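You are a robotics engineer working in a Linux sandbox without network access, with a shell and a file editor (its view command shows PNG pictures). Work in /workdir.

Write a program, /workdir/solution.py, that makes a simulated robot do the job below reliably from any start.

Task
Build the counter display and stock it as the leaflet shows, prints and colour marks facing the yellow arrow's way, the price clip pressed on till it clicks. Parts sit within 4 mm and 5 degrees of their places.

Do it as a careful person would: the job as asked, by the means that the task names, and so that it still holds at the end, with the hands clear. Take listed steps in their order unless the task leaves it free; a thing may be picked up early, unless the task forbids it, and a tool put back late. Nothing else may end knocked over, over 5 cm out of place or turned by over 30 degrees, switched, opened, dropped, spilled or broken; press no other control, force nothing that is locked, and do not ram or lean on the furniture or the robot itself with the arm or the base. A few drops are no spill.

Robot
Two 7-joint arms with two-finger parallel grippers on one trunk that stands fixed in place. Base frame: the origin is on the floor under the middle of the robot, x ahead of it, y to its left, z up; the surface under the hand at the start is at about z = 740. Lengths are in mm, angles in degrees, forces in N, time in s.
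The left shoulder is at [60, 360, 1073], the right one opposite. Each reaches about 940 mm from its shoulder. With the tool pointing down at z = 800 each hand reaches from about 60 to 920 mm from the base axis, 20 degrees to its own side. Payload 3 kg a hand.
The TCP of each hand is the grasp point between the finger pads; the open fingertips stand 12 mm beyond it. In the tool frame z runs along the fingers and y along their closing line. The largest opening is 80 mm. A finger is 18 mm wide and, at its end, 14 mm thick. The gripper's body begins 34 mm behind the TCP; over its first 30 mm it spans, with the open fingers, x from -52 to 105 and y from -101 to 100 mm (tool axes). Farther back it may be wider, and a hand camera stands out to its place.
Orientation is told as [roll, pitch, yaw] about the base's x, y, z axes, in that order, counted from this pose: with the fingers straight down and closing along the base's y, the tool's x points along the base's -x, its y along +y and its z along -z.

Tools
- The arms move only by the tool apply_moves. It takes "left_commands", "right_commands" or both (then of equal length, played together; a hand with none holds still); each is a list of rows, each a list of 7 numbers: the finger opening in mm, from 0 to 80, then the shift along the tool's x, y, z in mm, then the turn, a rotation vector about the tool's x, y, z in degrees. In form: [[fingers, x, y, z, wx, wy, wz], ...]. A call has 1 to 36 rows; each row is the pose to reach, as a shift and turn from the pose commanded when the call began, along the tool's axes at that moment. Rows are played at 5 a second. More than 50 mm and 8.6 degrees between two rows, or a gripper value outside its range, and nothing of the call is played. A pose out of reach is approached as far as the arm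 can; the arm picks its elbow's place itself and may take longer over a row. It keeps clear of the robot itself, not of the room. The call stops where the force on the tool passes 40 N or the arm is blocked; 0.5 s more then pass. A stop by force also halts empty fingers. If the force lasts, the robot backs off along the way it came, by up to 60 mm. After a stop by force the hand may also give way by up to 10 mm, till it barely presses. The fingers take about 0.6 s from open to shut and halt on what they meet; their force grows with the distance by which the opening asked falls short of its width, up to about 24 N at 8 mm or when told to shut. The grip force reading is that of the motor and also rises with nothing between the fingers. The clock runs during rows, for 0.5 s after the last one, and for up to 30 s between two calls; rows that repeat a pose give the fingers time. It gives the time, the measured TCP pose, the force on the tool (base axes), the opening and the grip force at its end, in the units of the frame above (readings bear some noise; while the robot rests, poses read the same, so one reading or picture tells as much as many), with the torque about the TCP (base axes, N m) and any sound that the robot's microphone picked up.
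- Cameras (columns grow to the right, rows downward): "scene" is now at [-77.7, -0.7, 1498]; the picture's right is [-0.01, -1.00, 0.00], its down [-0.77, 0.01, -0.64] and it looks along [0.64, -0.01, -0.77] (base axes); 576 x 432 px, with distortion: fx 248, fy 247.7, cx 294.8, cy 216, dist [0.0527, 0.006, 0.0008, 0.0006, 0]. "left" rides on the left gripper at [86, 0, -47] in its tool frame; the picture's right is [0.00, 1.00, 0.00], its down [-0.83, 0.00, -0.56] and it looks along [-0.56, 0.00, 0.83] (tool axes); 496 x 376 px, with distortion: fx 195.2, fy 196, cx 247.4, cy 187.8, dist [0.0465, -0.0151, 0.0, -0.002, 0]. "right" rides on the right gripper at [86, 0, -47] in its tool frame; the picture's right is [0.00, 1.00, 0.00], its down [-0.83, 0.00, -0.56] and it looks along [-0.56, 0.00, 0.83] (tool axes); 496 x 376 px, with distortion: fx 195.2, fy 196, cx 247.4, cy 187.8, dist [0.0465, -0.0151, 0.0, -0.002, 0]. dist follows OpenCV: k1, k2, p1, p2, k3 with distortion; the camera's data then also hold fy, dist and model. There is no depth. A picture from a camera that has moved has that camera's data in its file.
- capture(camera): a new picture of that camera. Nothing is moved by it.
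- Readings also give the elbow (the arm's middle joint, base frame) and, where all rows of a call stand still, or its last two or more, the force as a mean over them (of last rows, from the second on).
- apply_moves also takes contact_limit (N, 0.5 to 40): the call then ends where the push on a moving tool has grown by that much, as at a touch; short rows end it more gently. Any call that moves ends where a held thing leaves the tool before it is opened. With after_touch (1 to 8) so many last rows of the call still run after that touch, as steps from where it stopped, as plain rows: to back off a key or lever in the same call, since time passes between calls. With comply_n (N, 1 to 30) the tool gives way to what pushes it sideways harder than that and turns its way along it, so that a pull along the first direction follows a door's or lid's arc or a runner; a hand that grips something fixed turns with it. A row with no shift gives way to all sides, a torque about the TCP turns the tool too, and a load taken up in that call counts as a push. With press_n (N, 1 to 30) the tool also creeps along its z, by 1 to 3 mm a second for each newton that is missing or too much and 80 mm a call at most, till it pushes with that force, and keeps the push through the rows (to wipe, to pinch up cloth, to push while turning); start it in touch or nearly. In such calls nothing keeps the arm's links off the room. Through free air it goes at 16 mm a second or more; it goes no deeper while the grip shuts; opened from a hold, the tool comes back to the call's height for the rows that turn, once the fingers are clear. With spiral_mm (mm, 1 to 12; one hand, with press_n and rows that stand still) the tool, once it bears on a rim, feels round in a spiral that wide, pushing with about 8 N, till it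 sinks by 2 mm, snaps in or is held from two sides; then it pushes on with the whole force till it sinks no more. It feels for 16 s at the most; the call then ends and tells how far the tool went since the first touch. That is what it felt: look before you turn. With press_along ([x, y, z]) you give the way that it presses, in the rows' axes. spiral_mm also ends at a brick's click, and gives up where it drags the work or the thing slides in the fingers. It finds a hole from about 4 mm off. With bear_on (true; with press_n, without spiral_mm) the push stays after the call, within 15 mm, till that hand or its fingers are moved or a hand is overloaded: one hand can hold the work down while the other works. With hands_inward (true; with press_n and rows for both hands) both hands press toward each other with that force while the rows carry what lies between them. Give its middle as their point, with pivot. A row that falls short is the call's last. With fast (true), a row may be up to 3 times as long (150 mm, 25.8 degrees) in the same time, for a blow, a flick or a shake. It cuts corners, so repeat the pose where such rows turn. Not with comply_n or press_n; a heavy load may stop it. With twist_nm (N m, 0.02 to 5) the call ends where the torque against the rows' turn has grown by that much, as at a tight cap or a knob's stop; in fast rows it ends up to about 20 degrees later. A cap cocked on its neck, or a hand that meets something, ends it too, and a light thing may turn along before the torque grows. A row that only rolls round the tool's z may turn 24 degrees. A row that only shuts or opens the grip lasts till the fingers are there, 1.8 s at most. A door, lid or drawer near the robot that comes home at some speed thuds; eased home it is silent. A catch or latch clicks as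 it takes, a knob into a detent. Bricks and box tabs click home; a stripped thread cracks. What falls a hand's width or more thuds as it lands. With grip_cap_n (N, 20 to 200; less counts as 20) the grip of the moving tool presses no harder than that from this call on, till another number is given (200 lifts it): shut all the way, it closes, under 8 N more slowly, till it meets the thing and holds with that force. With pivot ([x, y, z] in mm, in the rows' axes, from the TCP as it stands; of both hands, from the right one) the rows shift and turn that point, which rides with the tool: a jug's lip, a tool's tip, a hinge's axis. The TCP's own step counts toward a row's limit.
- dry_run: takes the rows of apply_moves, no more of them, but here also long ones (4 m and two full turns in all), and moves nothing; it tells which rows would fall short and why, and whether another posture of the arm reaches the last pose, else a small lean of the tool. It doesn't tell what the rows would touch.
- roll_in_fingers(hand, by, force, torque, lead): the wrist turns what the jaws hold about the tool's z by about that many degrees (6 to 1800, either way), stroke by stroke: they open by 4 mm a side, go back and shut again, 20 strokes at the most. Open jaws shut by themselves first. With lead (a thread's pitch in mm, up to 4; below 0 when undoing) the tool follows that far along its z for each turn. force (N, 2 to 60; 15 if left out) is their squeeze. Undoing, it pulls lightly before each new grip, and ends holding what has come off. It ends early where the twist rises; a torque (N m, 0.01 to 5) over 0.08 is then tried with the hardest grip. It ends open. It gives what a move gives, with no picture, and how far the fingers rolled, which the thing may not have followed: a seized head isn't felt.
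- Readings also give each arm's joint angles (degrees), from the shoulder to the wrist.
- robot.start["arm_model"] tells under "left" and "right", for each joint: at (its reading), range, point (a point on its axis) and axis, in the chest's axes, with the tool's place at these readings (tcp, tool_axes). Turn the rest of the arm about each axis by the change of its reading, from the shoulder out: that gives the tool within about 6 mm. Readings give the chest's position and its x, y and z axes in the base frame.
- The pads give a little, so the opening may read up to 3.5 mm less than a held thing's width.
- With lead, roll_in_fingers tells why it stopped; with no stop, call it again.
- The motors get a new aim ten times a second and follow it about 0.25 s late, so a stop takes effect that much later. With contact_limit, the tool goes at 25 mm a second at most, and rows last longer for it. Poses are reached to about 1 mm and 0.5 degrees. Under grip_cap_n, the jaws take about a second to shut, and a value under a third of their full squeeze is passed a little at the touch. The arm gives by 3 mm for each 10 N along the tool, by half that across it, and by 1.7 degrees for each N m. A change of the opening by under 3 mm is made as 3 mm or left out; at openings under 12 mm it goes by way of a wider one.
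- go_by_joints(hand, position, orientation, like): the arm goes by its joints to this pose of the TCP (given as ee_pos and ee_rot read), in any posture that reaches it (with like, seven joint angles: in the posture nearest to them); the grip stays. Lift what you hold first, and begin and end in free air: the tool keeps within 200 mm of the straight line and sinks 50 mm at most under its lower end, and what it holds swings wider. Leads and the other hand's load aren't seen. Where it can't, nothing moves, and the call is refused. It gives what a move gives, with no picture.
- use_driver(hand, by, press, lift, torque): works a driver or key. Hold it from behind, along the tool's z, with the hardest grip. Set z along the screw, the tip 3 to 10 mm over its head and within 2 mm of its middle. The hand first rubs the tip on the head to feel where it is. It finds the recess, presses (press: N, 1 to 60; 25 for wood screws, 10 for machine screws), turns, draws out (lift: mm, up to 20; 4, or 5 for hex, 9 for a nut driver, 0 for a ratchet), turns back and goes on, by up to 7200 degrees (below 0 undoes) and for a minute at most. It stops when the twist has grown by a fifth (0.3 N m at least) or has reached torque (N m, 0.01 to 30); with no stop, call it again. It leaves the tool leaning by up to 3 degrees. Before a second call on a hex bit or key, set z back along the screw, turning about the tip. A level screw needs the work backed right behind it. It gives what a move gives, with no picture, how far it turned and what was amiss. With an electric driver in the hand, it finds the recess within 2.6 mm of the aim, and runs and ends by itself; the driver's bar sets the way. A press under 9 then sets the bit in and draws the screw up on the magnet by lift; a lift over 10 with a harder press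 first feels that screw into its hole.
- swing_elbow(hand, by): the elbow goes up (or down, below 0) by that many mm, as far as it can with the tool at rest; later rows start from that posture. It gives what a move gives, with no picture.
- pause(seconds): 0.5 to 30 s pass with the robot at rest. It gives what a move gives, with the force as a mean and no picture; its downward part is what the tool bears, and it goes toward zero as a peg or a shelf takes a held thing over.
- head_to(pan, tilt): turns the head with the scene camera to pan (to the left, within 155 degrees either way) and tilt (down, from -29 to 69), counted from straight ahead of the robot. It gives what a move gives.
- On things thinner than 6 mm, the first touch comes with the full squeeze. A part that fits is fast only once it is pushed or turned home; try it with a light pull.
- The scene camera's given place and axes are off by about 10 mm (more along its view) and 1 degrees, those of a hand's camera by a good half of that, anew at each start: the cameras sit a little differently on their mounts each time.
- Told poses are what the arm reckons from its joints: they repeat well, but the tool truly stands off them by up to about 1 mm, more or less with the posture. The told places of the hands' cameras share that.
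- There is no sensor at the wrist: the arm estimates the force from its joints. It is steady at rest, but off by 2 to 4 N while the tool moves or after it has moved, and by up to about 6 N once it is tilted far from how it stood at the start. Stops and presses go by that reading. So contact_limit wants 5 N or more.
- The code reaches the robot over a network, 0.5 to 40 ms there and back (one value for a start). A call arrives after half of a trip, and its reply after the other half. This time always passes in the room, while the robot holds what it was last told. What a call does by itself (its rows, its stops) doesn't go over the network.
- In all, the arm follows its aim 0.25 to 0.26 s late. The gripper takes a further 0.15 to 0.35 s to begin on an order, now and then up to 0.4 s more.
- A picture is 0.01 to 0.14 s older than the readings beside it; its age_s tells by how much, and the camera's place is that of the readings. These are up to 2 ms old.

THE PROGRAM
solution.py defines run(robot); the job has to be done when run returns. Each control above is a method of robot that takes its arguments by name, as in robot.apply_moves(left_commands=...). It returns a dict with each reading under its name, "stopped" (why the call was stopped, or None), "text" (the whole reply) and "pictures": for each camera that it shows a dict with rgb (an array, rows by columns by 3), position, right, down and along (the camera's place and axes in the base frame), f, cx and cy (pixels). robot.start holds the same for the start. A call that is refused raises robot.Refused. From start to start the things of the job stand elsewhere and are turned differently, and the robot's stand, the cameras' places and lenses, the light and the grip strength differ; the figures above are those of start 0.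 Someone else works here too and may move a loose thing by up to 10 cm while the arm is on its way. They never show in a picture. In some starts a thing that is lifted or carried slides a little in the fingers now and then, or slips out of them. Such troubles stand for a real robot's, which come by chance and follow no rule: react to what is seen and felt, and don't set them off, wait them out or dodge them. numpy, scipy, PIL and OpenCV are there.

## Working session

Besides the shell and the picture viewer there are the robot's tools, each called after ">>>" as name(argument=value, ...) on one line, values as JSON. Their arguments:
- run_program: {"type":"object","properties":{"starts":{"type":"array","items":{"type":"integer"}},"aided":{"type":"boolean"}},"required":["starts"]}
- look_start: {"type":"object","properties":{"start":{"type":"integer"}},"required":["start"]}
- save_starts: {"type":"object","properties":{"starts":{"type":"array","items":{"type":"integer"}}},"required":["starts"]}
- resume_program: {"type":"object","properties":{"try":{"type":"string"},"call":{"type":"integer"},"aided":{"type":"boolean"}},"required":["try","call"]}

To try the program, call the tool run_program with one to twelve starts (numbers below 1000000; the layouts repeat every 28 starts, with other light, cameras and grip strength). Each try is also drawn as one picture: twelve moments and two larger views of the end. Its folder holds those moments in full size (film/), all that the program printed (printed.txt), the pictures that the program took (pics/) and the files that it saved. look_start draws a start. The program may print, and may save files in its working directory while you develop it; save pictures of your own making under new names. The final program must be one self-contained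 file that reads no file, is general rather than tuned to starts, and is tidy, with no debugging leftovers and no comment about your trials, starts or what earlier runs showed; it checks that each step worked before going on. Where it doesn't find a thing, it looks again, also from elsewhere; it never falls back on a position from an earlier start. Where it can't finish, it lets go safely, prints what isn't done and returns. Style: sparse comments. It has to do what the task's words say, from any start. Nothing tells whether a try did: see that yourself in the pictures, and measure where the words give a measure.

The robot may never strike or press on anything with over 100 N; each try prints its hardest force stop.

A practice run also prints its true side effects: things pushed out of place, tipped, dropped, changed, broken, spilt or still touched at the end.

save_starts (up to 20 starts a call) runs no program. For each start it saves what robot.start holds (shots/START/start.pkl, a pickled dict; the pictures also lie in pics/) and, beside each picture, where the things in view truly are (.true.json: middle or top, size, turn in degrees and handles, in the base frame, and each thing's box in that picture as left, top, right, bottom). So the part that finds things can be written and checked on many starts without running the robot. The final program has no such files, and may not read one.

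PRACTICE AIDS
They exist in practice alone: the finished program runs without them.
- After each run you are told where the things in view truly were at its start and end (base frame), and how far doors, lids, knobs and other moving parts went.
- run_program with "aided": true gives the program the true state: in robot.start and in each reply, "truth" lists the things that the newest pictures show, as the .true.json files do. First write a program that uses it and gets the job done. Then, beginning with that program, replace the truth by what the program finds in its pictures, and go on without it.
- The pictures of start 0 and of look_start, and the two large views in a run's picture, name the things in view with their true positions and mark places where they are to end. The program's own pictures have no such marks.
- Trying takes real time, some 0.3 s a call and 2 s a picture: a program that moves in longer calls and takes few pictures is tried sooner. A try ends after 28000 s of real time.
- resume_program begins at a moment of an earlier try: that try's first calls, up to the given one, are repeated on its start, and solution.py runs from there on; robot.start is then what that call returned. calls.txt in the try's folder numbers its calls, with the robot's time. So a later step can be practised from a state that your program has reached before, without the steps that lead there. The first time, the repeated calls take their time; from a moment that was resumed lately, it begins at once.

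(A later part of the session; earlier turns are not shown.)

```bash
cd /workdir; cat src/c_vision.py src/d_search.py
```

```text
# ---------------------------------------------------------------- pictures

def light(facing):
    return 0.56 + 0.44 * np.clip(facing[..., 2], -0.3, 1)


def shade(material, facing):
    return PALETTE[material] * light(facing)[..., None]


def within(outline, points):
    """Which points lie over a convex outline."""
    return (points[..., :2] @ outline.equations[:, :2].T < -outline.equations[:, 2]).all(-1)


def camera_pose(picture):
    left, _, right = np.linalg.svd(np.array([picture['right'], picture['down'], picture['along']], float).T)
    pose = np.eye(4)
    pose[:3, :3], pose[:3, 3] = left @ right, picture['position']
    return pose


class View:
    """A picture with its camera's pose and the hands that stood in front of it."""

    def __init__(self, picture, camera, mount, hands, table):
        self.told = camera_pose(picture)
        self.pose = self.told @ mount
        self.camera, self.hands, self.table = camera, hands, table
        self.focal = np.array([picture['f'], picture.get('fy', picture['f'])])
        self.centre = np.array([picture['cx'], picture['cy']])
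        self.lens = np.array(picture.get('dist', np.zeros(5)), float)
        self.image = np.asarray(picture['rgb'], np.float32)
        self.size = np.array(self.image.shape[1::-1])
        self.image = self.image * self.gain()

    def gain(self):
        """Brings the table top to its usual colour."""
        pixels = np.mgrid[4:self.size[0]:6, 4:self.size[1]:6].reshape(2, -1).T
        rays = self.rays(pixels)
        depth, owner, _, _ = cast(self.pose[:3, 3], rays, self.hands)
        bare = (owner < 0) & within(self.table, self.pose[:3, 3] + rays * depth[:, None])
        seen = cv2.blur(self.image, (3, 3))[pixels[:, 1], pixels[:, 0]] + 1
        table = PALETTE[MATERIAL['table']]
        tint = np.log(seen / table)
        level = tint.mean(1)
        tint -= level[:, None]
        weight = bare & (level > -0.9) & (level < 0.45)
        if weight.sum() < 30:
            return np.ones(3, np.float32)
        tint, level = tint[weight], level[weight]
        tries = tint[::max(1, len(tint) // 150)]
        votes = np.exp(-((tint[:, None] - tries) ** 2).sum(2) / 0.002).sum(0) * np.exp(-(tries ** 2).sum(1) / 0.06)
        close = ((tint - tries[votes.argmax()]) ** 2).sum(1) < 0.003
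        return np.exp(-np.median(tint[close], 0) - np.percentile(level[close], 60)).astype(np.float32)

    def distort(self, xy):
        k1, k2, p1, p2, k3 = self.lens
        x, y = xy[..., 0], xy[..., 1]
        r = np.minimum(x * x + y * y, 3.5)
        return np.stack([x * k + 2 * p1 * x * y + p2 * (r + 2 * x * x),
                         y * k + 2 * p2 * x * y + p1 * (r + 2 * y * y)], -1)

    def project(self, points, pose=None):
        local = apply(inv(self.pose if pose is None else pose), points)
        xy = np.where(local[..., 2:] > 8, local[..., :2] / np.maximum(local[..., 2:], 8), 9.0)
        return self.distort(np.clip(xy, -9, 9)) * self.focal + self.centre

    def rays(self, pixels):
        seen = (pixels - self.centre) / self.focal
        xy = seen.copy()
        for _ in range(5):
            xy += seen - self.distort(xy)
        rays = np.c_[xy, np.ones(len(xy))] @ self.pose[:3, :3].T
        return rays / np.linalg.norm(rays, axis=1)[:, None]

    def inside(self, pixels, border=2):
        return ((pixels >= border) & (pixels <= self.size - 1 - border)).all(-1)

    def sample(self, pixels, image=None):
        pixels = np.ascontiguousarray(pixels, np.float32)
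        return cv2.remap(self.image if image is None else image, pixels, None, cv2.INTER_CUBIC,
                         borderMode=cv2.BORDER_REPLICATE)


class Edges:
    """Points on the edges that some things should show in a view, and the steps in colour found near them."""

    PITCH = 0.5

    def __init__(self, view, things, others, radius, spacing=3.5):
        self.view = view
        eye = view.pose[:3, 3]
        found = [self.points_of(thing, eye, spacing) for thing in things]
        owner = np.concatenate([np.full(len(f[0]), i) for i, f in enumerate(found)])
        local, along, edge, share = (np.concatenate([f[i] for f in found]) for i in range(4))
        points = np.vstack([apply(t.pose, f[0]) for t, f in zip(things, found)])
        pixels = view.project(points)
        tangent = view.project(points + 0.5 * along) - pixels
        normal = tangent[:, ::-1] * [1, -1] / (np.linalg.norm(tangent, axis=1)[:, None] + 1e-9)
        keep = np.flatnonzero(view.inside(pixels, 5))
        probes = pixels[keep] + np.array([0, -0.9, 0.9, -3, 3])[:, None, None] * normal[keep]
        rays = view.rays(probes.reshape(-1, 2))
        depth, body, material, facing = (a.reshape(5, len(keep), *a.shape[1:])
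                                         for a in cast(eye, rays, [*things, *others, *view.hands]))
        before, after = self.colours(probes, body, material, facing)
        if len(keep):
            room = (body < 0) & ~within(view.table, eye + depth[..., None] * rays.reshape(5, -1, 3))
            before, after = np.where(room[1:3, :, None], view.sample(probes[3:]), [before, after])
        step = np.linalg.norm(after - before, axis=1)
        good = ((depth[0] > np.linalg.norm(points[keep] - eye, axis=1) - 0.8) & (step > 22)
                & (material != MATERIAL['hand']).all(0))
        keep, before, after, step = keep[good], before[good], after[good], step[good]
        order = np.unique(np.c_[np.round(pixels[keep] / 0.8), owner[keep]], axis=0, return_index=True)[1]
        keep, before, after, step = keep[order], before[order], after[order], step[order]
        self.owner, self.local, self.pixels, self.normal = owner[keep], local[keep], pixels[keep], normal[keep]
        self.edge, self.share = edge[keep], share[keep]
        self.find_steps(before, after, step, radius)

    def colours(self, probes, body, material, facing):
        """The colours to expect on both sides of each point: a face is as bright as it looks near its edges."""
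        usual = light(facing[1:3])
        if not probes.size:
            return PALETTE[material[1:3]]
        key = ((body * 32 + material) * 125 + (np.rint(2 * facing) + 2) @ [25, 5, 1]).ravel()
        face = np.unique(key, return_inverse=True)[1].reshape(body.shape)
        seen, own = self.view.sample(probes[3:]), PALETTE[material[3:]]
        level = np.clip(seen.sum(-1) / own.sum(-1), 0.3, 1.25)
        weight = likeness(seen, own * level[..., None], 0.2) * (face[3:] == face[1:3])
        total, count = (np.bincount(face[3:].ravel(), w.ravel(), face.max() + 1)[face[1:3]] for w in (weight * level, weight))
        return PALETTE[material[1:3]] * ((total + 2 * usual) / (count + 2))[..., None]

    def points_of(self, thing, eye, spacing):
        shape = thing.shape
        start, span = shape.ends[:, 0], shape.ends[:, 1] - shape.ends[:, 0]
        to_eye = apply(inv(thing.pose), eye) - start
        front = (shape.faces @ to_eye[..., None])[..., 0] > 0
        ends = np.clip(self.view.project(apply(thing.pose, shape.ends)), -300, 800)
        length = np.linalg.norm(ends[:, 1] - ends[:, 0], axis=1)
        counts = np.where(np.where(shape.smooth, front[:, 0] != front[:, 1], front.any(1)),
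                          np.floor(length / spacing + np.arange(len(length)) * 0.618 % 1), 0).astype(int)
        edge = np.repeat(np.arange(len(counts)), counts)
        share = (np.arange(len(edge)) - np.repeat(np.cumsum(counts) - counts, counts) + 0.5) / counts[edge]
        along = span[edge] / np.linalg.norm(span[edge], axis=1)[:, None]
        return start[edge] + share[:, None] * span[edge], along @ thing.pose[:3, :3].T, edge, share

    def find_steps(self, before, after, step, radius):
        half = int(np.ceil(radius / self.PITCH)) + 6
        offsets = np.arange(-half, half + 1) * self.PITCH
        self.offsets = offsets[5:-5]
        if not len(step):
            self.strength = self.place = np.zeros((0, len(self.offsets)))
            return
        line = self.pixels[:, None] + offsets[:, None] * self.normal[:, None]
        aside = self.normal[:, None, ::-1] * [1, -1]
        profile = sum(self.view.sample(line + k * aside) for k in (-1, 0, 1)) / 3
        way = (after - before) / step[:, None]
        slope = cv2.filter2D((profile @ way[..., None])[..., 0].astype(np.float32), -1,
                             np.array([[-0.25, -0.5, 0, 0.5, 0.25]], np.float32))
        left, peak, right = slope[:, 4:-6], slope[:, 5:-5], slope[:, 6:-4]
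        alike = likeness(profile[:, 2:-8], before[:, None]) * likeness(profile[:, 8:-2], after[:, None])
        strength = np.clip((peak - 2.5) / (0.2 * step[:, None] + 2), 0, 1) * (0.25 + 0.75 * np.sqrt(alike))
        self.strength = np.where((peak > left) & (peak >= right) & self.view.inside(line[:, 5:-5]), strength, 0)
        self.place = self.offsets + self.PITCH * np.clip(
            (right - left) / (2 * np.maximum(2 * peak - left - right, 1e-3)), -0.5, 0.5)


def likeness(seen, expected, tolerance=0.3):
    """How well colours agree, mostly by their tint."""
    ratio = np.log((np.maximum(seen, 0) + 15) / (expected + 15))
    level = ratio.mean(-1)
    return np.exp(-((ratio - level[..., None]) ** 2).sum(-1) / tolerance ** 2 - (level / 0.9) ** 2)


class Free:
    """A small motion that a fit may give to things or views: about one frame, or each about its own."""

    def __init__(self, members, sigma, about=None):
        self.members, self.about = list(members), about
        self.axes = np.flatnonzero(sigma)
        self.sigma = np.array(sigma, float)[self.axes]
        self.value = np.zeros(6)
        self.spread = np.array(sigma, float)

    def move(self, pose, value):
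        if self.about is None:
            return pose @ twist(value)
        return self.about @ twist(value) @ inv(self.about) @ pose


def on_table(things, shift, turn, about=None):
    return Free(things, [shift, shift, 0, 0, 0, turn], frame(*(things[0].middle if about is None else about)))


def fit(views, things, frees, others=(), radii=(8, 3), tries=400):
    """Moves the frees' members till the things' edges lie on the pictures'. Gives each thing's support."""
    others = [t for t in others if t not in things]
    first = {m: m.pose for m in [*views, *things, *(m for f in frees for m in f.members)]}
    slots = np.cumsum([0] + [len(f.axes) for f in frees])
    sigma = np.concatenate([f.sigma for f in frees] + [[]])

    def pose_of(member, state):
        pose = first[member]
        for free, start in zip(frees, slots):
            if member in free.members:
                value = np.zeros(6)
                value[free.axes] = (state * sigma)[start:start + len(free.axes)]
                pose = free.move(pose, value)
        return pose

    def slopes(edges, state):
        out = np.zeros((len(edges.owner), len(state)))
        for number in np.unique(edges.owner):
            rows, thing = np.flatnonzero(edges.owner == number), things[number]
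            for free, start in zip(frees, slots):
                if thing in free.members or edges.view in free.members:
                    for k in range(start, start + len(free.axes)):
                        nudged = state.copy()
                        nudged[k] += 0.02 / sigma[k]
                        pixels = edges.view.project(apply(pose_of(thing, nudged), edges.local[rows]),
                                                    pose_of(edges.view, nudged))
                        out[rows, k] = ((pixels - edges.pixels[rows]) * edges.normal[rows]).sum(1) * sigma[k] / 0.02
        return out

    state = np.zeros(len(sigma))
    for stage, radius in enumerate(radii):
        sets = [Edges(view, things, others, radius, 5 if radius > 6 else 3.5) for view in views]
        strength, place = np.vstack([e.strength for e in sets]), np.vstack([e.place for e in sets])
        jacobian = np.vstack([slopes(e, state) for e in sets])
        starts = [np.zeros(len(state))]
        if stage == 0 and tries and len(state) and len(strength):
            starts += promising(jacobian, strength, tries)
        step, match, information = max((settle(jacobian, strength, place, state, s, radius) for s in starts),
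                                       key=lambda r: r[1].sum() - 2 * ((state + r[0]) ** 2).sum())
        state = state + step
        for member in first:
            member.pose = pose_of(member, state)
    spread = np.sqrt(np.diag(np.linalg.inv(information))) * sigma
    for free, start in zip(frees, slots):
        free.value[free.axes] = (state * sigma)[start:start + len(free.axes)]
        free.spread[free.axes] = spread[start:start + len(free.axes)]
    owner = np.concatenate([e.owner for e in sets])
    return {t: (match[owner == i].sum() / ((owner == i).sum() + 3), int((owner == i).sum()))
            for i, t in enumerate(things)}


def promising(jacobian, strength, tries):
    """The few random steps that bring most edges near a step in colour."""
    some = slice(None, None, 1 + len(strength) // 500)
    wide = cv2.blur(cv2.dilate(strength[some].astype(np.float32), np.ones((1, 5))), (3, 1))
    wide = np.pad(wide, ((0, 0), (1, 1)))
    random = np.random.default_rng(0)
    steps = random.normal(size=(tries, jacobian.shape[1]))
    for scale in (0.3, 0.12, 0):
        index = np.clip(np.rint(steps @ jacobian[some].T / Edges.PITCH) + wide.shape[1] // 2, 0, wide.shape[1] - 1)
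        best = steps[np.argsort(-wide[np.arange(len(wide)), index.astype(int)].sum(1))[:8]]
        steps = np.vstack([best, np.repeat(best, tries // 16, 0)
                           + scale * random.normal(size=(tries // 16 * 8, best.shape[1]))])
    return list(best[[0, 4]])


def settle(jacobian, strength, place, state, step, radius):
    order = np.argsort(-strength, axis=1)[:, :5]
    strength, place = np.take_along_axis(strength, order, 1), np.take_along_axis(place, order, 1)
    information = np.eye(len(state))
    for width in np.r_[np.geomspace(1.5 if step.any() else radius / 2, 0.6, 7), 0.6, 0.6, 0.6]:
        weight = strength * np.exp(-0.5 * ((place - (jacobian @ step)[:, None]) / width) ** 2)
        total = weight.sum(1)
        goal = (weight * place).sum(1) / (total + 1e-9)
        weighted = jacobian * (total / (total + 0.25) / (width ** 2 + 0.6))[:, None]
        information = weighted.T @ jacobian + np.eye(len(state))
        step = np.linalg.solve(information, weighted.T @ goal - state)
    near = np.exp(-0.5 * ((place - (jacobian @ step)[:, None]) / 0.8) ** 2)
    return step, (strength * near).max(1, initial=0), information


# ---------------------------------------------------------------- finding things

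def lying(shape, *turns):
    """The poses in which a shape lies on a level top, for some (pitch, roll)."""
    poses = [frame(0, 0, 0, 0, pitch, roll) for pitch, roll in turns]
    return [raised(pose, -apply(pose, shape.corners)[:, 2].min()) for pose in poses]


def spread_out(points, count):
    """The numbers of about so many points that stand for all of them."""
    middles = kmeans2(points, min(int(count) + 2, len(points)), minit='++', seed=0)[0]
    return np.linalg.norm(points - middles[:, None], axis=2).argmin(1)


@functools.cache
def surface(shape):
    """Points that stand for a shape's outside: place, normal times area, and material."""
    body = Thing('', shape, frame(0, 0, 9000))
    random = np.random.default_rng(0)
    out = []
    for axis, sign in itertools.product(range(3), (-1, 1)):
        normal = sign * np.eye(3)[axis]
        aims = random.uniform(shape.low, shape.high, (1500, 3)) + 9000 * UP
        eye = body.middle + 8000 * normal
        rays = (aims - eye) / np.linalg.norm(aims - eye, axis=1)[:, None]
        depth, owner, material, _ = cast(eye, rays, [body])
        area = np.delete(shape.high - shape.low, axis).prod() / len(rays)
        for kind in np.unique(material[owner == 0]):
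            hits = np.flatnonzero((owner == 0) & (material == kind))
            some = spread_out(aims[hits] * (1 - abs(normal)), np.sqrt(len(hits) * area) * 14 / min(shape.radius, 130))
            some = hits[some]
            out += [np.r_[eye + depth[i] * rays[i] - 9000 * UP, normal * area * len(hits) / len(some), kind]
                    for i in some]
    out = np.array(out)
    return out[:, :3], out[:, 3:6], out[:, 6].astype(int)


def agreement(seen, expected):
    """As likeness, for logarithms of colours, and less forgiving of what is too bright."""
    ratio = seen - expected
    level = ratio.mean(-1)
    tint = (ratio * ratio).sum(-1) - 3 * level * level
    return np.exp(-tint / 0.045 - (level / np.where(level > 0, 0.55, 0.8)) ** 2)


def logarithm(colours):
    return np.log(np.maximum(colours, 0) + 15).astype(np.float32)


class Evidence:
    """A view, and how far the things known so far account for its pixels."""

    def __init__(self, view, known, stride=2):
        self.view, self.stride, self.eye = view, stride, view.pose[:3, 3]
        self.pixels = np.mgrid[0:view.size[0]:stride, 0:view.size[1]:stride].reshape(2, -1).T
        self.rows = len(range(0, view.size[1], stride))
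        self.rays = view.rays(self.pixels)
        self.logs = logarithm(cv2.GaussianBlur(view.image, (0, 0), 0.7))
        self.seen = self.logs[self.pixels[:, 1], self.pixels[:, 0]]
        self.depth, owner, material, facing = cast(self.eye, self.rays, [*known, *view.hands])
        self.known = agreement(self.seen, logarithm(shade(material, facing)))
        self.known[(owner < 0) & ~within(view.table, self.eye + self.rays * self.depth[:, None])] = 0.6
        hands = (material == MATERIAL['hand']).reshape(-1, self.rows).astype(np.uint8)
        self.depth[cv2.dilate(hands, np.ones((5, 5))).ravel() > 0] = 0

    def gain(self, thing, keep=False):
        """How many more pixels are accounted for with this thing, and how many it covers."""
        index = np.flatnonzero(passes(self.eye, self.rays, thing.bounds))
        depth, owner, material, facing = cast(self.eye, self.rays[index], [thing])
        front = (owner == 0) & (depth < self.depth[index] + 0.5)
        index = index[front]
        fits = agreement(self.seen[index], logarithm(shade(material[front], facing[front])))
        gained = float((fits - self.known[index]).sum())
        if keep:
            self.depth[index], self.known[index] = depth[front], fits
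        return np.array([gained, len(index)]) * self.stride ** 2

    def cells(self, pixels):
        pixels = np.clip(np.rint(pixels), 0, self.view.size - 1).astype(int) // self.stride
        return pixels[..., 0] * self.rows + pixels[..., 1]

    def guess(self, shape, poses):
        """A quick gain for many poses of a shape."""
        points, areas, materials = surface(shape)
        turn = poses[:, :3, :3].transpose(0, 2, 1)
        points, areas = points @ turn + poses[:, None, :3, 3], areas @ turn
        to_eye = self.eye - points
        distance = np.linalg.norm(to_eye, axis=2)
        size = (areas * to_eye).sum(2) / distance ** 3 * self.view.focal.prod()
        pose, point = np.nonzero(size > 0)
        pixels = np.rint(self.view.project(points[pose, point])).astype(int)
        inside = self.view.inside(pixels, 0)
        pose, point, pixels = pose[inside], point[inside], pixels[inside]
        cell = self.cells(pixels)
        areas = areas[pose, point]
        expected = logarithm(shade(materials[point], areas / np.linalg.norm(areas, axis=1)[:, None]))
        gain = agreement(self.logs[pixels[:, 1], pixels[:, 0]], expected) - self.known[cell] - 0.1
        return np.bincount(pose, gain * size[pose, point] * (distance[pose, point] < self.depth[cell] + 6), len(poses))


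def table_outline(views):
    """The outline of the large patches of table top that some views show."""
    points = []
    for view in views:
        logs = logarithm(cv2.GaussianBlur(view.image, (0, 0), 1.5))
        bare = agreement(logs, logarithm(PALETTE[MATERIAL['table']])) > 0.7
        _, patch, stats, _ = cv2.connectedComponentsWithStats(
            cv2.morphologyEx(bare.astype(np.uint8), cv2.MORPH_OPEN, np.ones((5, 5))))
        sizes = stats[1:, cv2.CC_STAT_AREA]
        rays = view.rays(np.argwhere(np.r_[False, sizes > 0.15 * sizes.max(initial=0)][patch])[::7, ::-1])
        rays = rays[rays[:, 2] < -0.25]
        points.append(view.pose[:2, 3] + rays[:, :2] * (TABLE - view.pose[2, 3]) / rays[:, 2:])
    return ConvexHull(np.vstack(points))


def candidates(evidence, shape, keys, rests, floor, near, reach, count=4, seeds=1500):
    """The likeliest poses of a shape within reach of a point, grown from stray pixels of its key materials."""
    random = np.random.default_rng(1)
    points, _, materials = surface(shape)
    rests = np.array(rests)

    def poses_of(states):
        x, y, yaw, rest = states.T
        poses = rests[rest.astype(int)]
        spin = np.tile(np.eye(4), (len(states), 1, 1))
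        spin[:, :3, :3] = Rotation.from_euler('z', yaw[:, None], degrees=True).as_matrix()
        spin[:, :3, 3] = np.c_[x, y, floor(states[:, :2])]
        spin[:, :2, 3] -= (spin[:, :2, :3] @ (poses[:, :3] @ np.r_[shape.middle, 1])[..., None])[..., 0]
        return spin @ poses

    def allowed(states):
        return (np.hypot(*(states[:, :2] - near[:2]).T) < reach) & within(evidence[0].view.table, states)

    def scores(states):
        poses = poses_of(states)
        return sum(e.guess(shape, poses) for e in evidence) - 1e6 * ~allowed(states)

    found = []
    for e, key in itertools.product(evidence, keys):
        colour = logarithm(PALETTE[MATERIAL[key]] * 0.75)
        weight = np.maximum(agreement(e.seen, colour) - e.known - 0.15, 0) * (e.depth > 0) * (e.rays[:, 2] < -0.2)
        if not weight.any():
            continue
        rays = e.rays[random.choice(len(weight), 8 * seeds, p=weight / weight.sum(dtype=float))]
        states = np.c_[np.tile(near[:2], (len(rays), 1)), random.uniform(-180, 180, len(rays)),
                       random.integers(len(rests), size=len(rays))]
        poses = poses_of(states)
        spots = random.choice(points[materials == MATERIAL[key]], len(rays))
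        spots = (poses[:, :3, :3] @ spots[..., None])[..., 0] + poses[:, :3, 3]
        states[:, :2] += (e.eye + rays * ((spots[:, 2] - e.eye[2]) / rays[:, 2])[:, None] - spots)[:, :2]
        found.append(states[allowed(states)][:seeds // len(evidence)])
    states = np.vstack(found + [np.zeros((0, 4))])
    if not len(states):
        return []
    size = min(shape.radius, 90)
    for keep, spread in ((40, 1.0), (30, 0.7), (20, 0.45), (14, 0.3), (12, 0.2), (10, 0.12)):
        states = distinct(states, scores(states), size * 0.3, 25, keep)
        trials = np.repeat(states[:, None], 24, 1)
        trials[:, 1:, :3] += random.normal(size=(len(states), 23, 3)) * spread * [size * 0.2, size * 0.2, 16]
        trials[:, 1:4, :3] = states[:, None, :3] + np.outer([90, 180, 270], [0, 0, 1])
        trials[:, 4:7, 3] = random.integers(len(rests), size=(len(states), 3))
        states = trials.reshape(-1, 4)
    return list(poses_of(distinct(states, scores(states), size * 0.3, 25, count)))


def distinct(states, scores, shift, turn, count):
    states = states[np.argsort(-scores)]
    out = []
    while len(states) and len(out) < count:
        out.append(states[0])
        step = states - states[0]
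        states = states[(np.hypot(*step[:, :2].T) > shift) | (abs(wrap(step[:, 2])) > turn) | (step[:, 3] != 0)]
    return np.array(out)
```

```bash
cd /workdir; cat src/e_arm.py src/f_cell.py
```

```text
# ---------------------------------------------------------------- the arms

CAMERA = np.array([86.0, 0.0, -47.0])
CAMERA_DIP = 56.0


class Arm:
    """One arm: its kinematics, its latest readings and what it holds."""

    def __init__(self, name, start):
        self.name, self.side = name, 1 if name == 'left' else -1
        model = start['arm_model'][name]
        chest, rest = np.eye(4), np.eye(4)
        chest[:3, :3], chest[:3, 3] = np.array(start['chest axes']).T, start['chest position']
        rest[:3, :3], rest[:3, 3] = np.array(model['tool_axes']).T, model['tcp']
        self.rest, self.zero = chest @ rest, np.array(model['at'])
        self.points, self.axes = apply(chest, model['point']), np.array(model['axis']) @ chest[:3, :3].T
        self.axes /= np.linalg.norm(self.axes, axis=1)[:, None]
        self.cross = np.cross(np.eye(3), self.axes[:, None])
        self.low, self.high = np.array(model['range']).T
        self.shoulder = self.points[0]
        self.mount = np.eye(4)
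        self.held = self.grip = self.width = None
        self.asked = min(80.0, start[f'{name}_grip_width'])
        self.read(start)
        self.aim, self.moves = self.pose, 0
        self.camera = inv(self.pose) @ camera_pose(start['pictures'][name])

    def read(self, reply):
        self.settle(tool(*reply[f'{self.name}_ee_pos'], *reply[f'{self.name}_ee_rot'][::-1]))
        self.joints = np.array(reply[f'{self.name}_joint angles'], float)
        self.opening = reply[f'{self.name}_grip_width']
        self.force = np.array(reply[f'{self.name}_wrist_force'], float)

    def settle(self, pose):
        self.pose = pose
        if self.held:
            self.held.pose = pose @ self.grip

    def release(self):
        thing, self.held = self.held, None
        thing.shape = thing.usual
        return thing

    def hand(self, pose=None, opening=None):
        opening = self.opening if opening is None else opening
        return Thing(self.name, hand_shape(round(opening)), self.pose if pose is None else pose)

    def links(self, joints):
        """The tool's pose and each joint's point and axis."""
        angle = np.radians(joints - self.zero)[:, None, None]
        turns = np.tile(np.eye(4), (7, 1, 1))
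        turns[:, :3, :3] += np.sin(angle) * self.cross + (1 - np.cos(angle)) * self.cross @ self.cross
        turns[:, :3, 3] = self.points - (turns[:, :3, :3] @ self.points[..., None])[..., 0]
        for i in range(1, 7):
            turns[i] = turns[i - 1] @ turns[i]
        spin = turns[:, :3, :3]
        return (turns[6] @ self.rest, (spin @ self.points[..., None])[..., 0] + turns[:, :3, 3],
                (spin @ self.axes[..., None])[..., 0])

    def forearm(self, joints):
        _, points, _ = self.links(joints)
        span = points[4] - points[3]
        length = np.linalg.norm(span)
        return Thing('forearm', forearm_shape(round(length)),
                     frame(*points[3], heading(span), -np.degrees(np.arcsin(span[2] / length))))

    def angles(self, pose):
        """Yaw, pitch and roll of a hand pose, with the yaw wound as the last joint can take it."""
        roll, pitch, yaw = Rotation.from_matrix((pose @ DOWN)[:3, :3]).as_euler('xyz', degrees=True)
        middle = heading(apply(pose, [0, 0, -150]) - self.shoulder) - 45 * self.side
        return np.array([middle + wrap(yaw - middle), pitch, roll])

    def posture(self, pose):
        """Joint angles that reach the pose with the elbow up, or None, and how strained they are."""
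        ahead = heading(apply(pose, [0, 0, -150]) - self.shoulder)
        joints = np.array([-self.side * ahead, 15, 0, 110, 0, 60, self.side * (self.angles(pose)[0] - ahead)], float)
        for _ in range(40):
            now, points, axes = self.links(joints)
            error = np.r_[(pose[:3, 3] - now[:3, 3]) / 300,
                          cv2.Rodrigues(pose[:3, :3] @ now[:3, :3].T)[0].ravel()]
            near = np.exp((self.low - joints) / 9), np.exp((joints - self.high) / 9)
            if np.abs(error).max() < 0.002:
                return joints, float((near[0] + near[1]).sum() * 4 + (joints[2] / 70) ** 2 + (joints[4] / 110) ** 2)
            jacobian = np.r_[np.cross(axes, now[:3, 3] - points).T / 300, axes.T]
            ease = 1 / (1 + 12 * (near[0] + near[1]))
            inverse = (jacobian * ease).T @ np.linalg.inv((jacobian * ease) @ jacobian.T + 1e-3 * np.eye(6))
            wish = 0.25 * (near[0] - near[1]) - 0.2 * np.radians(joints) * [0, 0, 1, 0, 0, 0, 0]
            step = np.degrees(inverse @ (error - jacobian @ wish) + wish)
            joints = np.clip(joints + step * min(1, 25 / np.abs(step).max()), self.low + 3, self.high - 3)
        return None, np.inf

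    def eased(self, pose):
        """A pose, leant toward the shoulder as far as it takes to reach it."""
        ahead = frame(*pose[:3, 3], heading(pose[:3, 3] - self.shoulder))
        leant = (ahead @ frame(pitch=-lean) @ inv(ahead) @ pose for lean in (0, 8, 16, 24, 32))
        return next((option for option in leant if self.posture(option)[1] < 2.5), pose)

    def steps(self, poses, length, turn):
        """The way through some poses, cut into steps no longer than these."""
        out = []
        for start, end in zip(poses, poses[1:]):
            first, last = self.angles(start), self.angles(end)
            count = int(np.ceil(max(np.linalg.norm(end[:3, 3] - start[:3, 3]) / length,
                                    np.abs(last - first).sum() / turn, 1e-3)))
            out += [tool(*(start[:3, 3] + s * (end[:3, 3] - start[:3, 3])), *(first + s * (last - first)))
                    for s in np.arange(1, count + 1) / count]
        return out


def watching(target, distance, azimuth, dip):
    """The hand pose whose camera looks at the target."""
    pose = tool(0, 0, 0, azimuth, dip - CAMERA_DIP)
    return shifted(pose, target - distance * frame(0, 0, 0, azimuth, dip)[:3, 0] - apply(pose, CAMERA))


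# ---------------------------------------------------------------- moving about

WORKTOP = Thing('table', Shape([box(100, 1500, -1200, 1200, -80, 0, 'table')]), frame(0, 0, TABLE))


class Trouble(Exception):
    """A step can't go on as planned."""


class Moved(Exception):
    """A thing is not where it was thought to be."""

    def __init__(self, thing, how):
        super().__init__(f'the {thing.name} {how}')
        self.thing = thing


class Cell:
    """The robot, the things known to be around it, and ways of moving among them."""

    def __init__(self, robot):
        self.robot = robot
        self.left, self.right = self.arms = [Arm(name, robot.start) for name in ('left', 'right')]
        self.things = []
        self.sounds = []
        self.table = ConvexHull(rectangle(200, 1000, -750, 750))

    def other(self, arm):
        return self.right if arm is self.left else self.left

    def note(self, reply):
        self.sounds += [line for line in reply['text'].split('\n') if line.startswith('heard')]
        for arm in self.arms:
            arm.read(reply)
        return reply['stopped']

    def rows(self, arm, poses):
        rows, last = [], np.zeros(3)
        for pose in poses:
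            row = untwist(inv(arm.aim) @ pose)
            around = row[3:] * (1 - 360 / max(np.linalg.norm(row[3:]), 1e-6))
            last = min(row[3:], around, key=lambda turn: np.linalg.norm(turn - last))
            rows.append([float(v) for v in (arm.asked, *row[:3], *last)])
        return {f'{arm.name}_commands': rows}

    def move(self, arm, *poses, step=45.0, rest=1, bearing=False, **options):
        """Goes straight from pose to pose. Gives why it stopped, if it did."""
        way = []
        for start, end in zip([arm.aim, *poses], poses):
            way += arm.steps([start, end], step, 8.0) + [end] * rest
        while way:
            count = sum(1 for _ in itertools.takewhile(lambda pose: apart(arm.aim, pose)[1] < 150, way[:36]))
            part, way = way[:count], way[count:]
            stopped = self.note(self.robot.apply_moves(**self.rows(arm, part), **options))
            shift, turn = apart(part[-1], arm.pose)
            if not stopped and not bearing and (shift > 4 or turn > 2.5):
                stopped = 'fell short'
            # The pose commanded is not told, so it is tracked, and in free air drawn toward the pose measured.
            if stopped:
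                arm.aim, arm.moves = arm.pose, 0
            else:
                arm.moves += not bearing
                arm.aim = part[-1] if bearing else between(part[-1], arm.pose, max(0.2, 1 / arm.moves))
            if stopped and arm.held:
                self.note(self.robot.pause(seconds=0.5))
            self.check_grip()
            if stopped:
                return stopped
        return None

    def check_grip(self):
        for arm in self.arms:
            if arm.held and arm.opening < max(0.45 * arm.width, arm.width - 7):
                raise Moved(arm.release(), 'has left the fingers')

    def fingers(self, arm, opening):
        arm.asked = opening
        self.note(self.robot.apply_moves(**self.rows(arm, [arm.aim] * 2)))

    def in_reach(self, arm, poses):
        way = arm.steps([arm.aim, *poses], 2000, 70)
        return 'fall short' not in self.robot.dry_run(**self.rows(arm, way[:36]))['text']

    def obstacles(self, *without):
        return blocks_of([WORKTOP] + [t for t in self.things if t not in without])

    def around(self, arm, *without):
        """All that an arm has to keep clear of."""
        other = self.other(arm)
        things = [t for t in self.things if t not in (arm.held, other.held, *without)]
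        return blocks_of([WORKTOP, *things, *self.body(other)])

    def body(self, arm):
        return [arm.hand(), arm.forearm(arm.joints)] + [arm.held] * bool(arm.held)

    def clearance(self, arm, poses, obstacles, opening=None, load=None, enough=-np.inf):
        """The least gap of a hand and its load, a (thing, grip), on the way through some poses."""
        least, skip = np.inf, 0
        for pose in [poses[0], *arm.steps(poses, 5.0, 2.0)]:
            skip -= 1
            if skip < 0:
                moving = [arm.hand(pose, opening)] + ([load[0].at(pose @ load[1])] if load else [])
                gap = gap_between(blocks_of(moving), obstacles)
                least, skip = min(least, gap), int((gap - 12) / 8)
                if least < enough:
                    break
        return least

    def routes(self, arm, start, goal, obstacles, opening=None, load=None):
        """Free ways between two poses: straight, or up, across and down."""
        def gap(*poses, enough=-np.inf):
            return self.clearance(arm, poses, obstacles, opening, load, enough)

        first, last = gap(start) - 0.6, gap(goal) - 0.6
        need = min(14, first, last)
        if (need > 7 or apart(start, goal)[0] < 25) and gap(start, goal, enough=need) >= need:
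            yield [goal]
        for height in np.arange(max(start[2, 3], goal[2, 3]) + 5, 1290, 18):
            up, over = (arm.eased(at_height(end, height)) for end in (start, goal))
            if gap(up, over, enough=14) < 14:
                continue
            if gap(start, up, enough=min(3, first)) < min(3, first) or gap(goal, over, enough=min(3, last)) < min(3, last):
                return
            if all(arm.posture(pose)[0] is not None for pose in arm.steps([up, up, over], 90, 45)):
                yield [up, over, goal]
            middle = arm.steps([up, over], np.linalg.norm((up - over)[:3, 3]) / 1.9 + 1, 400)[0]
            out = (middle[:3, 3] - arm.shoulder) * [1, 1, 0]
            middle = shifted(middle, out * (480 / np.linalg.norm(out) - 1))
            if gap(up, middle, over, enough=14) >= 14:
                yield [up, middle, over, goal]

    def travel(self, arm, goal, **options):
        """Takes a hand, with what it holds, to a pose by a free way."""
        other = self.other(arm)
        self.make_room(arm, [goal])
        for remedy in (None, self.park, self.raise_elbow):
            if remedy:
                remedy(other if remedy == self.park else arm)
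            load = arm.held and (arm.held, arm.grip)
            for way in itertools.islice(self.routes(arm, arm.aim, goal, self.around(arm), load=load), 4):
                if self.in_reach(arm, way):
                    stopped = self.move(arm, *way, **options)
                    if not stopped:
                        return
                    if stopped != 'fell short':
                        raise Trouble(f'the {arm.name} hand was stopped on its way: {stopped}')
                    break
        raise Trouble(f'there is no free way for the {arm.name} hand')

    def raise_elbow(self, arm):
        try:
            self.note(self.robot.swing_elbow(hand=arm.name, by=200))
        except self.robot.Refused:
            pass

    def make_room(self, arm, poses):
        """Parks the other arm if it is near these poses."""
        other = self.other(arm)
        mine = [arm.hand(pose, 80) for pose in poses] + [arm.held.at(pose @ arm.grip) for pose in poses if arm.held]
        mine += [arm.forearm(joints) for joints, _ in map(arm.posture, poses) if joints is not None]
        if gap_between(blocks_of(mine), blocks_of(self.body(other))) < 18:
            self.park(other)

    def park(self, arm):
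        """Takes an empty hand out of the way and straightens its arm's posture."""
        goal = tool(430, 570 * arm.side, 1140)
        if arm.held or apart(arm.aim, goal)[0] < 10:
            return
        for way in itertools.islice(self.routes(arm, arm.aim, goal, self.around(arm)), 4):
            if self.in_reach(arm, way) and not self.move(arm, *way):
                break
        if arm.pose[2, 3] > 1100 and arm.pose[1, 3] * arm.side > 330 and self.twisted(arm):
            try:
                self.note(self.robot.go_by_joints(hand=arm.name, position=goal[:3, 3].tolist(), orientation=[0, 0, 0],
                                                  like=arm.posture(goal)[0].tolist()))
                arm.aim, arm.moves = arm.pose, 0
            except self.robot.Refused:
                pass

    def twisted(self, arm):
        return abs(arm.joints[2]) > 35

    def picture(self, arm):
        picture = self.robot.capture(camera=arm.name)['pictures'][arm.name]
        other = self.other(arm)
        arm.settle(camera_pose(picture) @ inv(arm.camera))
        return View(picture, arm.name, arm.mount, [arm.hand(), other.hand(), other.forearm(other.joints)], self.table)

    def viewpoints(self, arm, points, distance, azimuth=None, dip=55, either=False, extra=(), keep_off=()):
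        """Free hand poses that show these points, the best first. Extra things count as being there."""
        target = (points.min(0) + points.max(0)) / 2
        extra = list(extra)
        there = [t for t in self.things if t.name not in [e.name for e in extra]] + extra
        obstacles = blocks_of([WORKTOP, *there, *keep_off])
        options = []
        for turn, down, far in itertools.product(range(0, 360, 15), (20, 30, 42, 55, 68, 80), (1.0, 1.2, 1.45, 1.75, 2.1)):
            off = 0 if azimuth is None else abs(wrap(turn - azimuth))
            off = min(off, 180 - off) if either else off
            options.append(((off / 45) ** 2 + ((down - dip) / 30) ** 2 + 2.5 * (far - 1), turn, down, far))
        found = []
        for cost, turn, down, far in sorted(options):
            if len(found) > 5 and cost > found[2][0]:
                break
            pose = watching(target, distance * far, turn, down)
            joints, strain = arm.posture(pose)
            hand = arm.hand(pose, 80)
            if strain > 2 or gap_between(blocks_of([hand, arm.forearm(joints)]), obstacles) < 22:
                continue
            eye = apply(pose, CAMERA)
            span = np.linalg.norm(points - eye, axis=1)
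            rays = (points - eye) / span[:, None]
            local = rays @ frame(0, 0, 0, turn, down)[:3, :3]
            shown = (abs(local[:, 1:]) < local[:, :1] * [1.15, 0.87]).all(1) & (cast(eye, rays, [*there, hand])[0] > span - 5)
            found.append((cost + strain + 7 * (1 - shown.mean()) + apart(arm.aim, pose)[1] / 400, pose))
            found.sort(key=lambda option: option[0])
        return [pose for _, pose in found]

    def aim_at(self, arm, points, distance, **wishes):
        """Takes a hand to a good place for a picture of these points."""
        for pose in self.viewpoints(arm, np.asarray(points), distance, **wishes)[:4]:
            try:
                if arm.asked < 80:
                    self.fingers(arm, 80)
                return self.travel(arm, pose, rest=2)
            except Trouble:
                continue
        raise Trouble(f'the {arm.name} hand finds no place to look from')

    def look(self, arm, points, distance, **wishes):
        self.aim_at(arm, points, distance, **wishes)
        return self.picture(arm)
```

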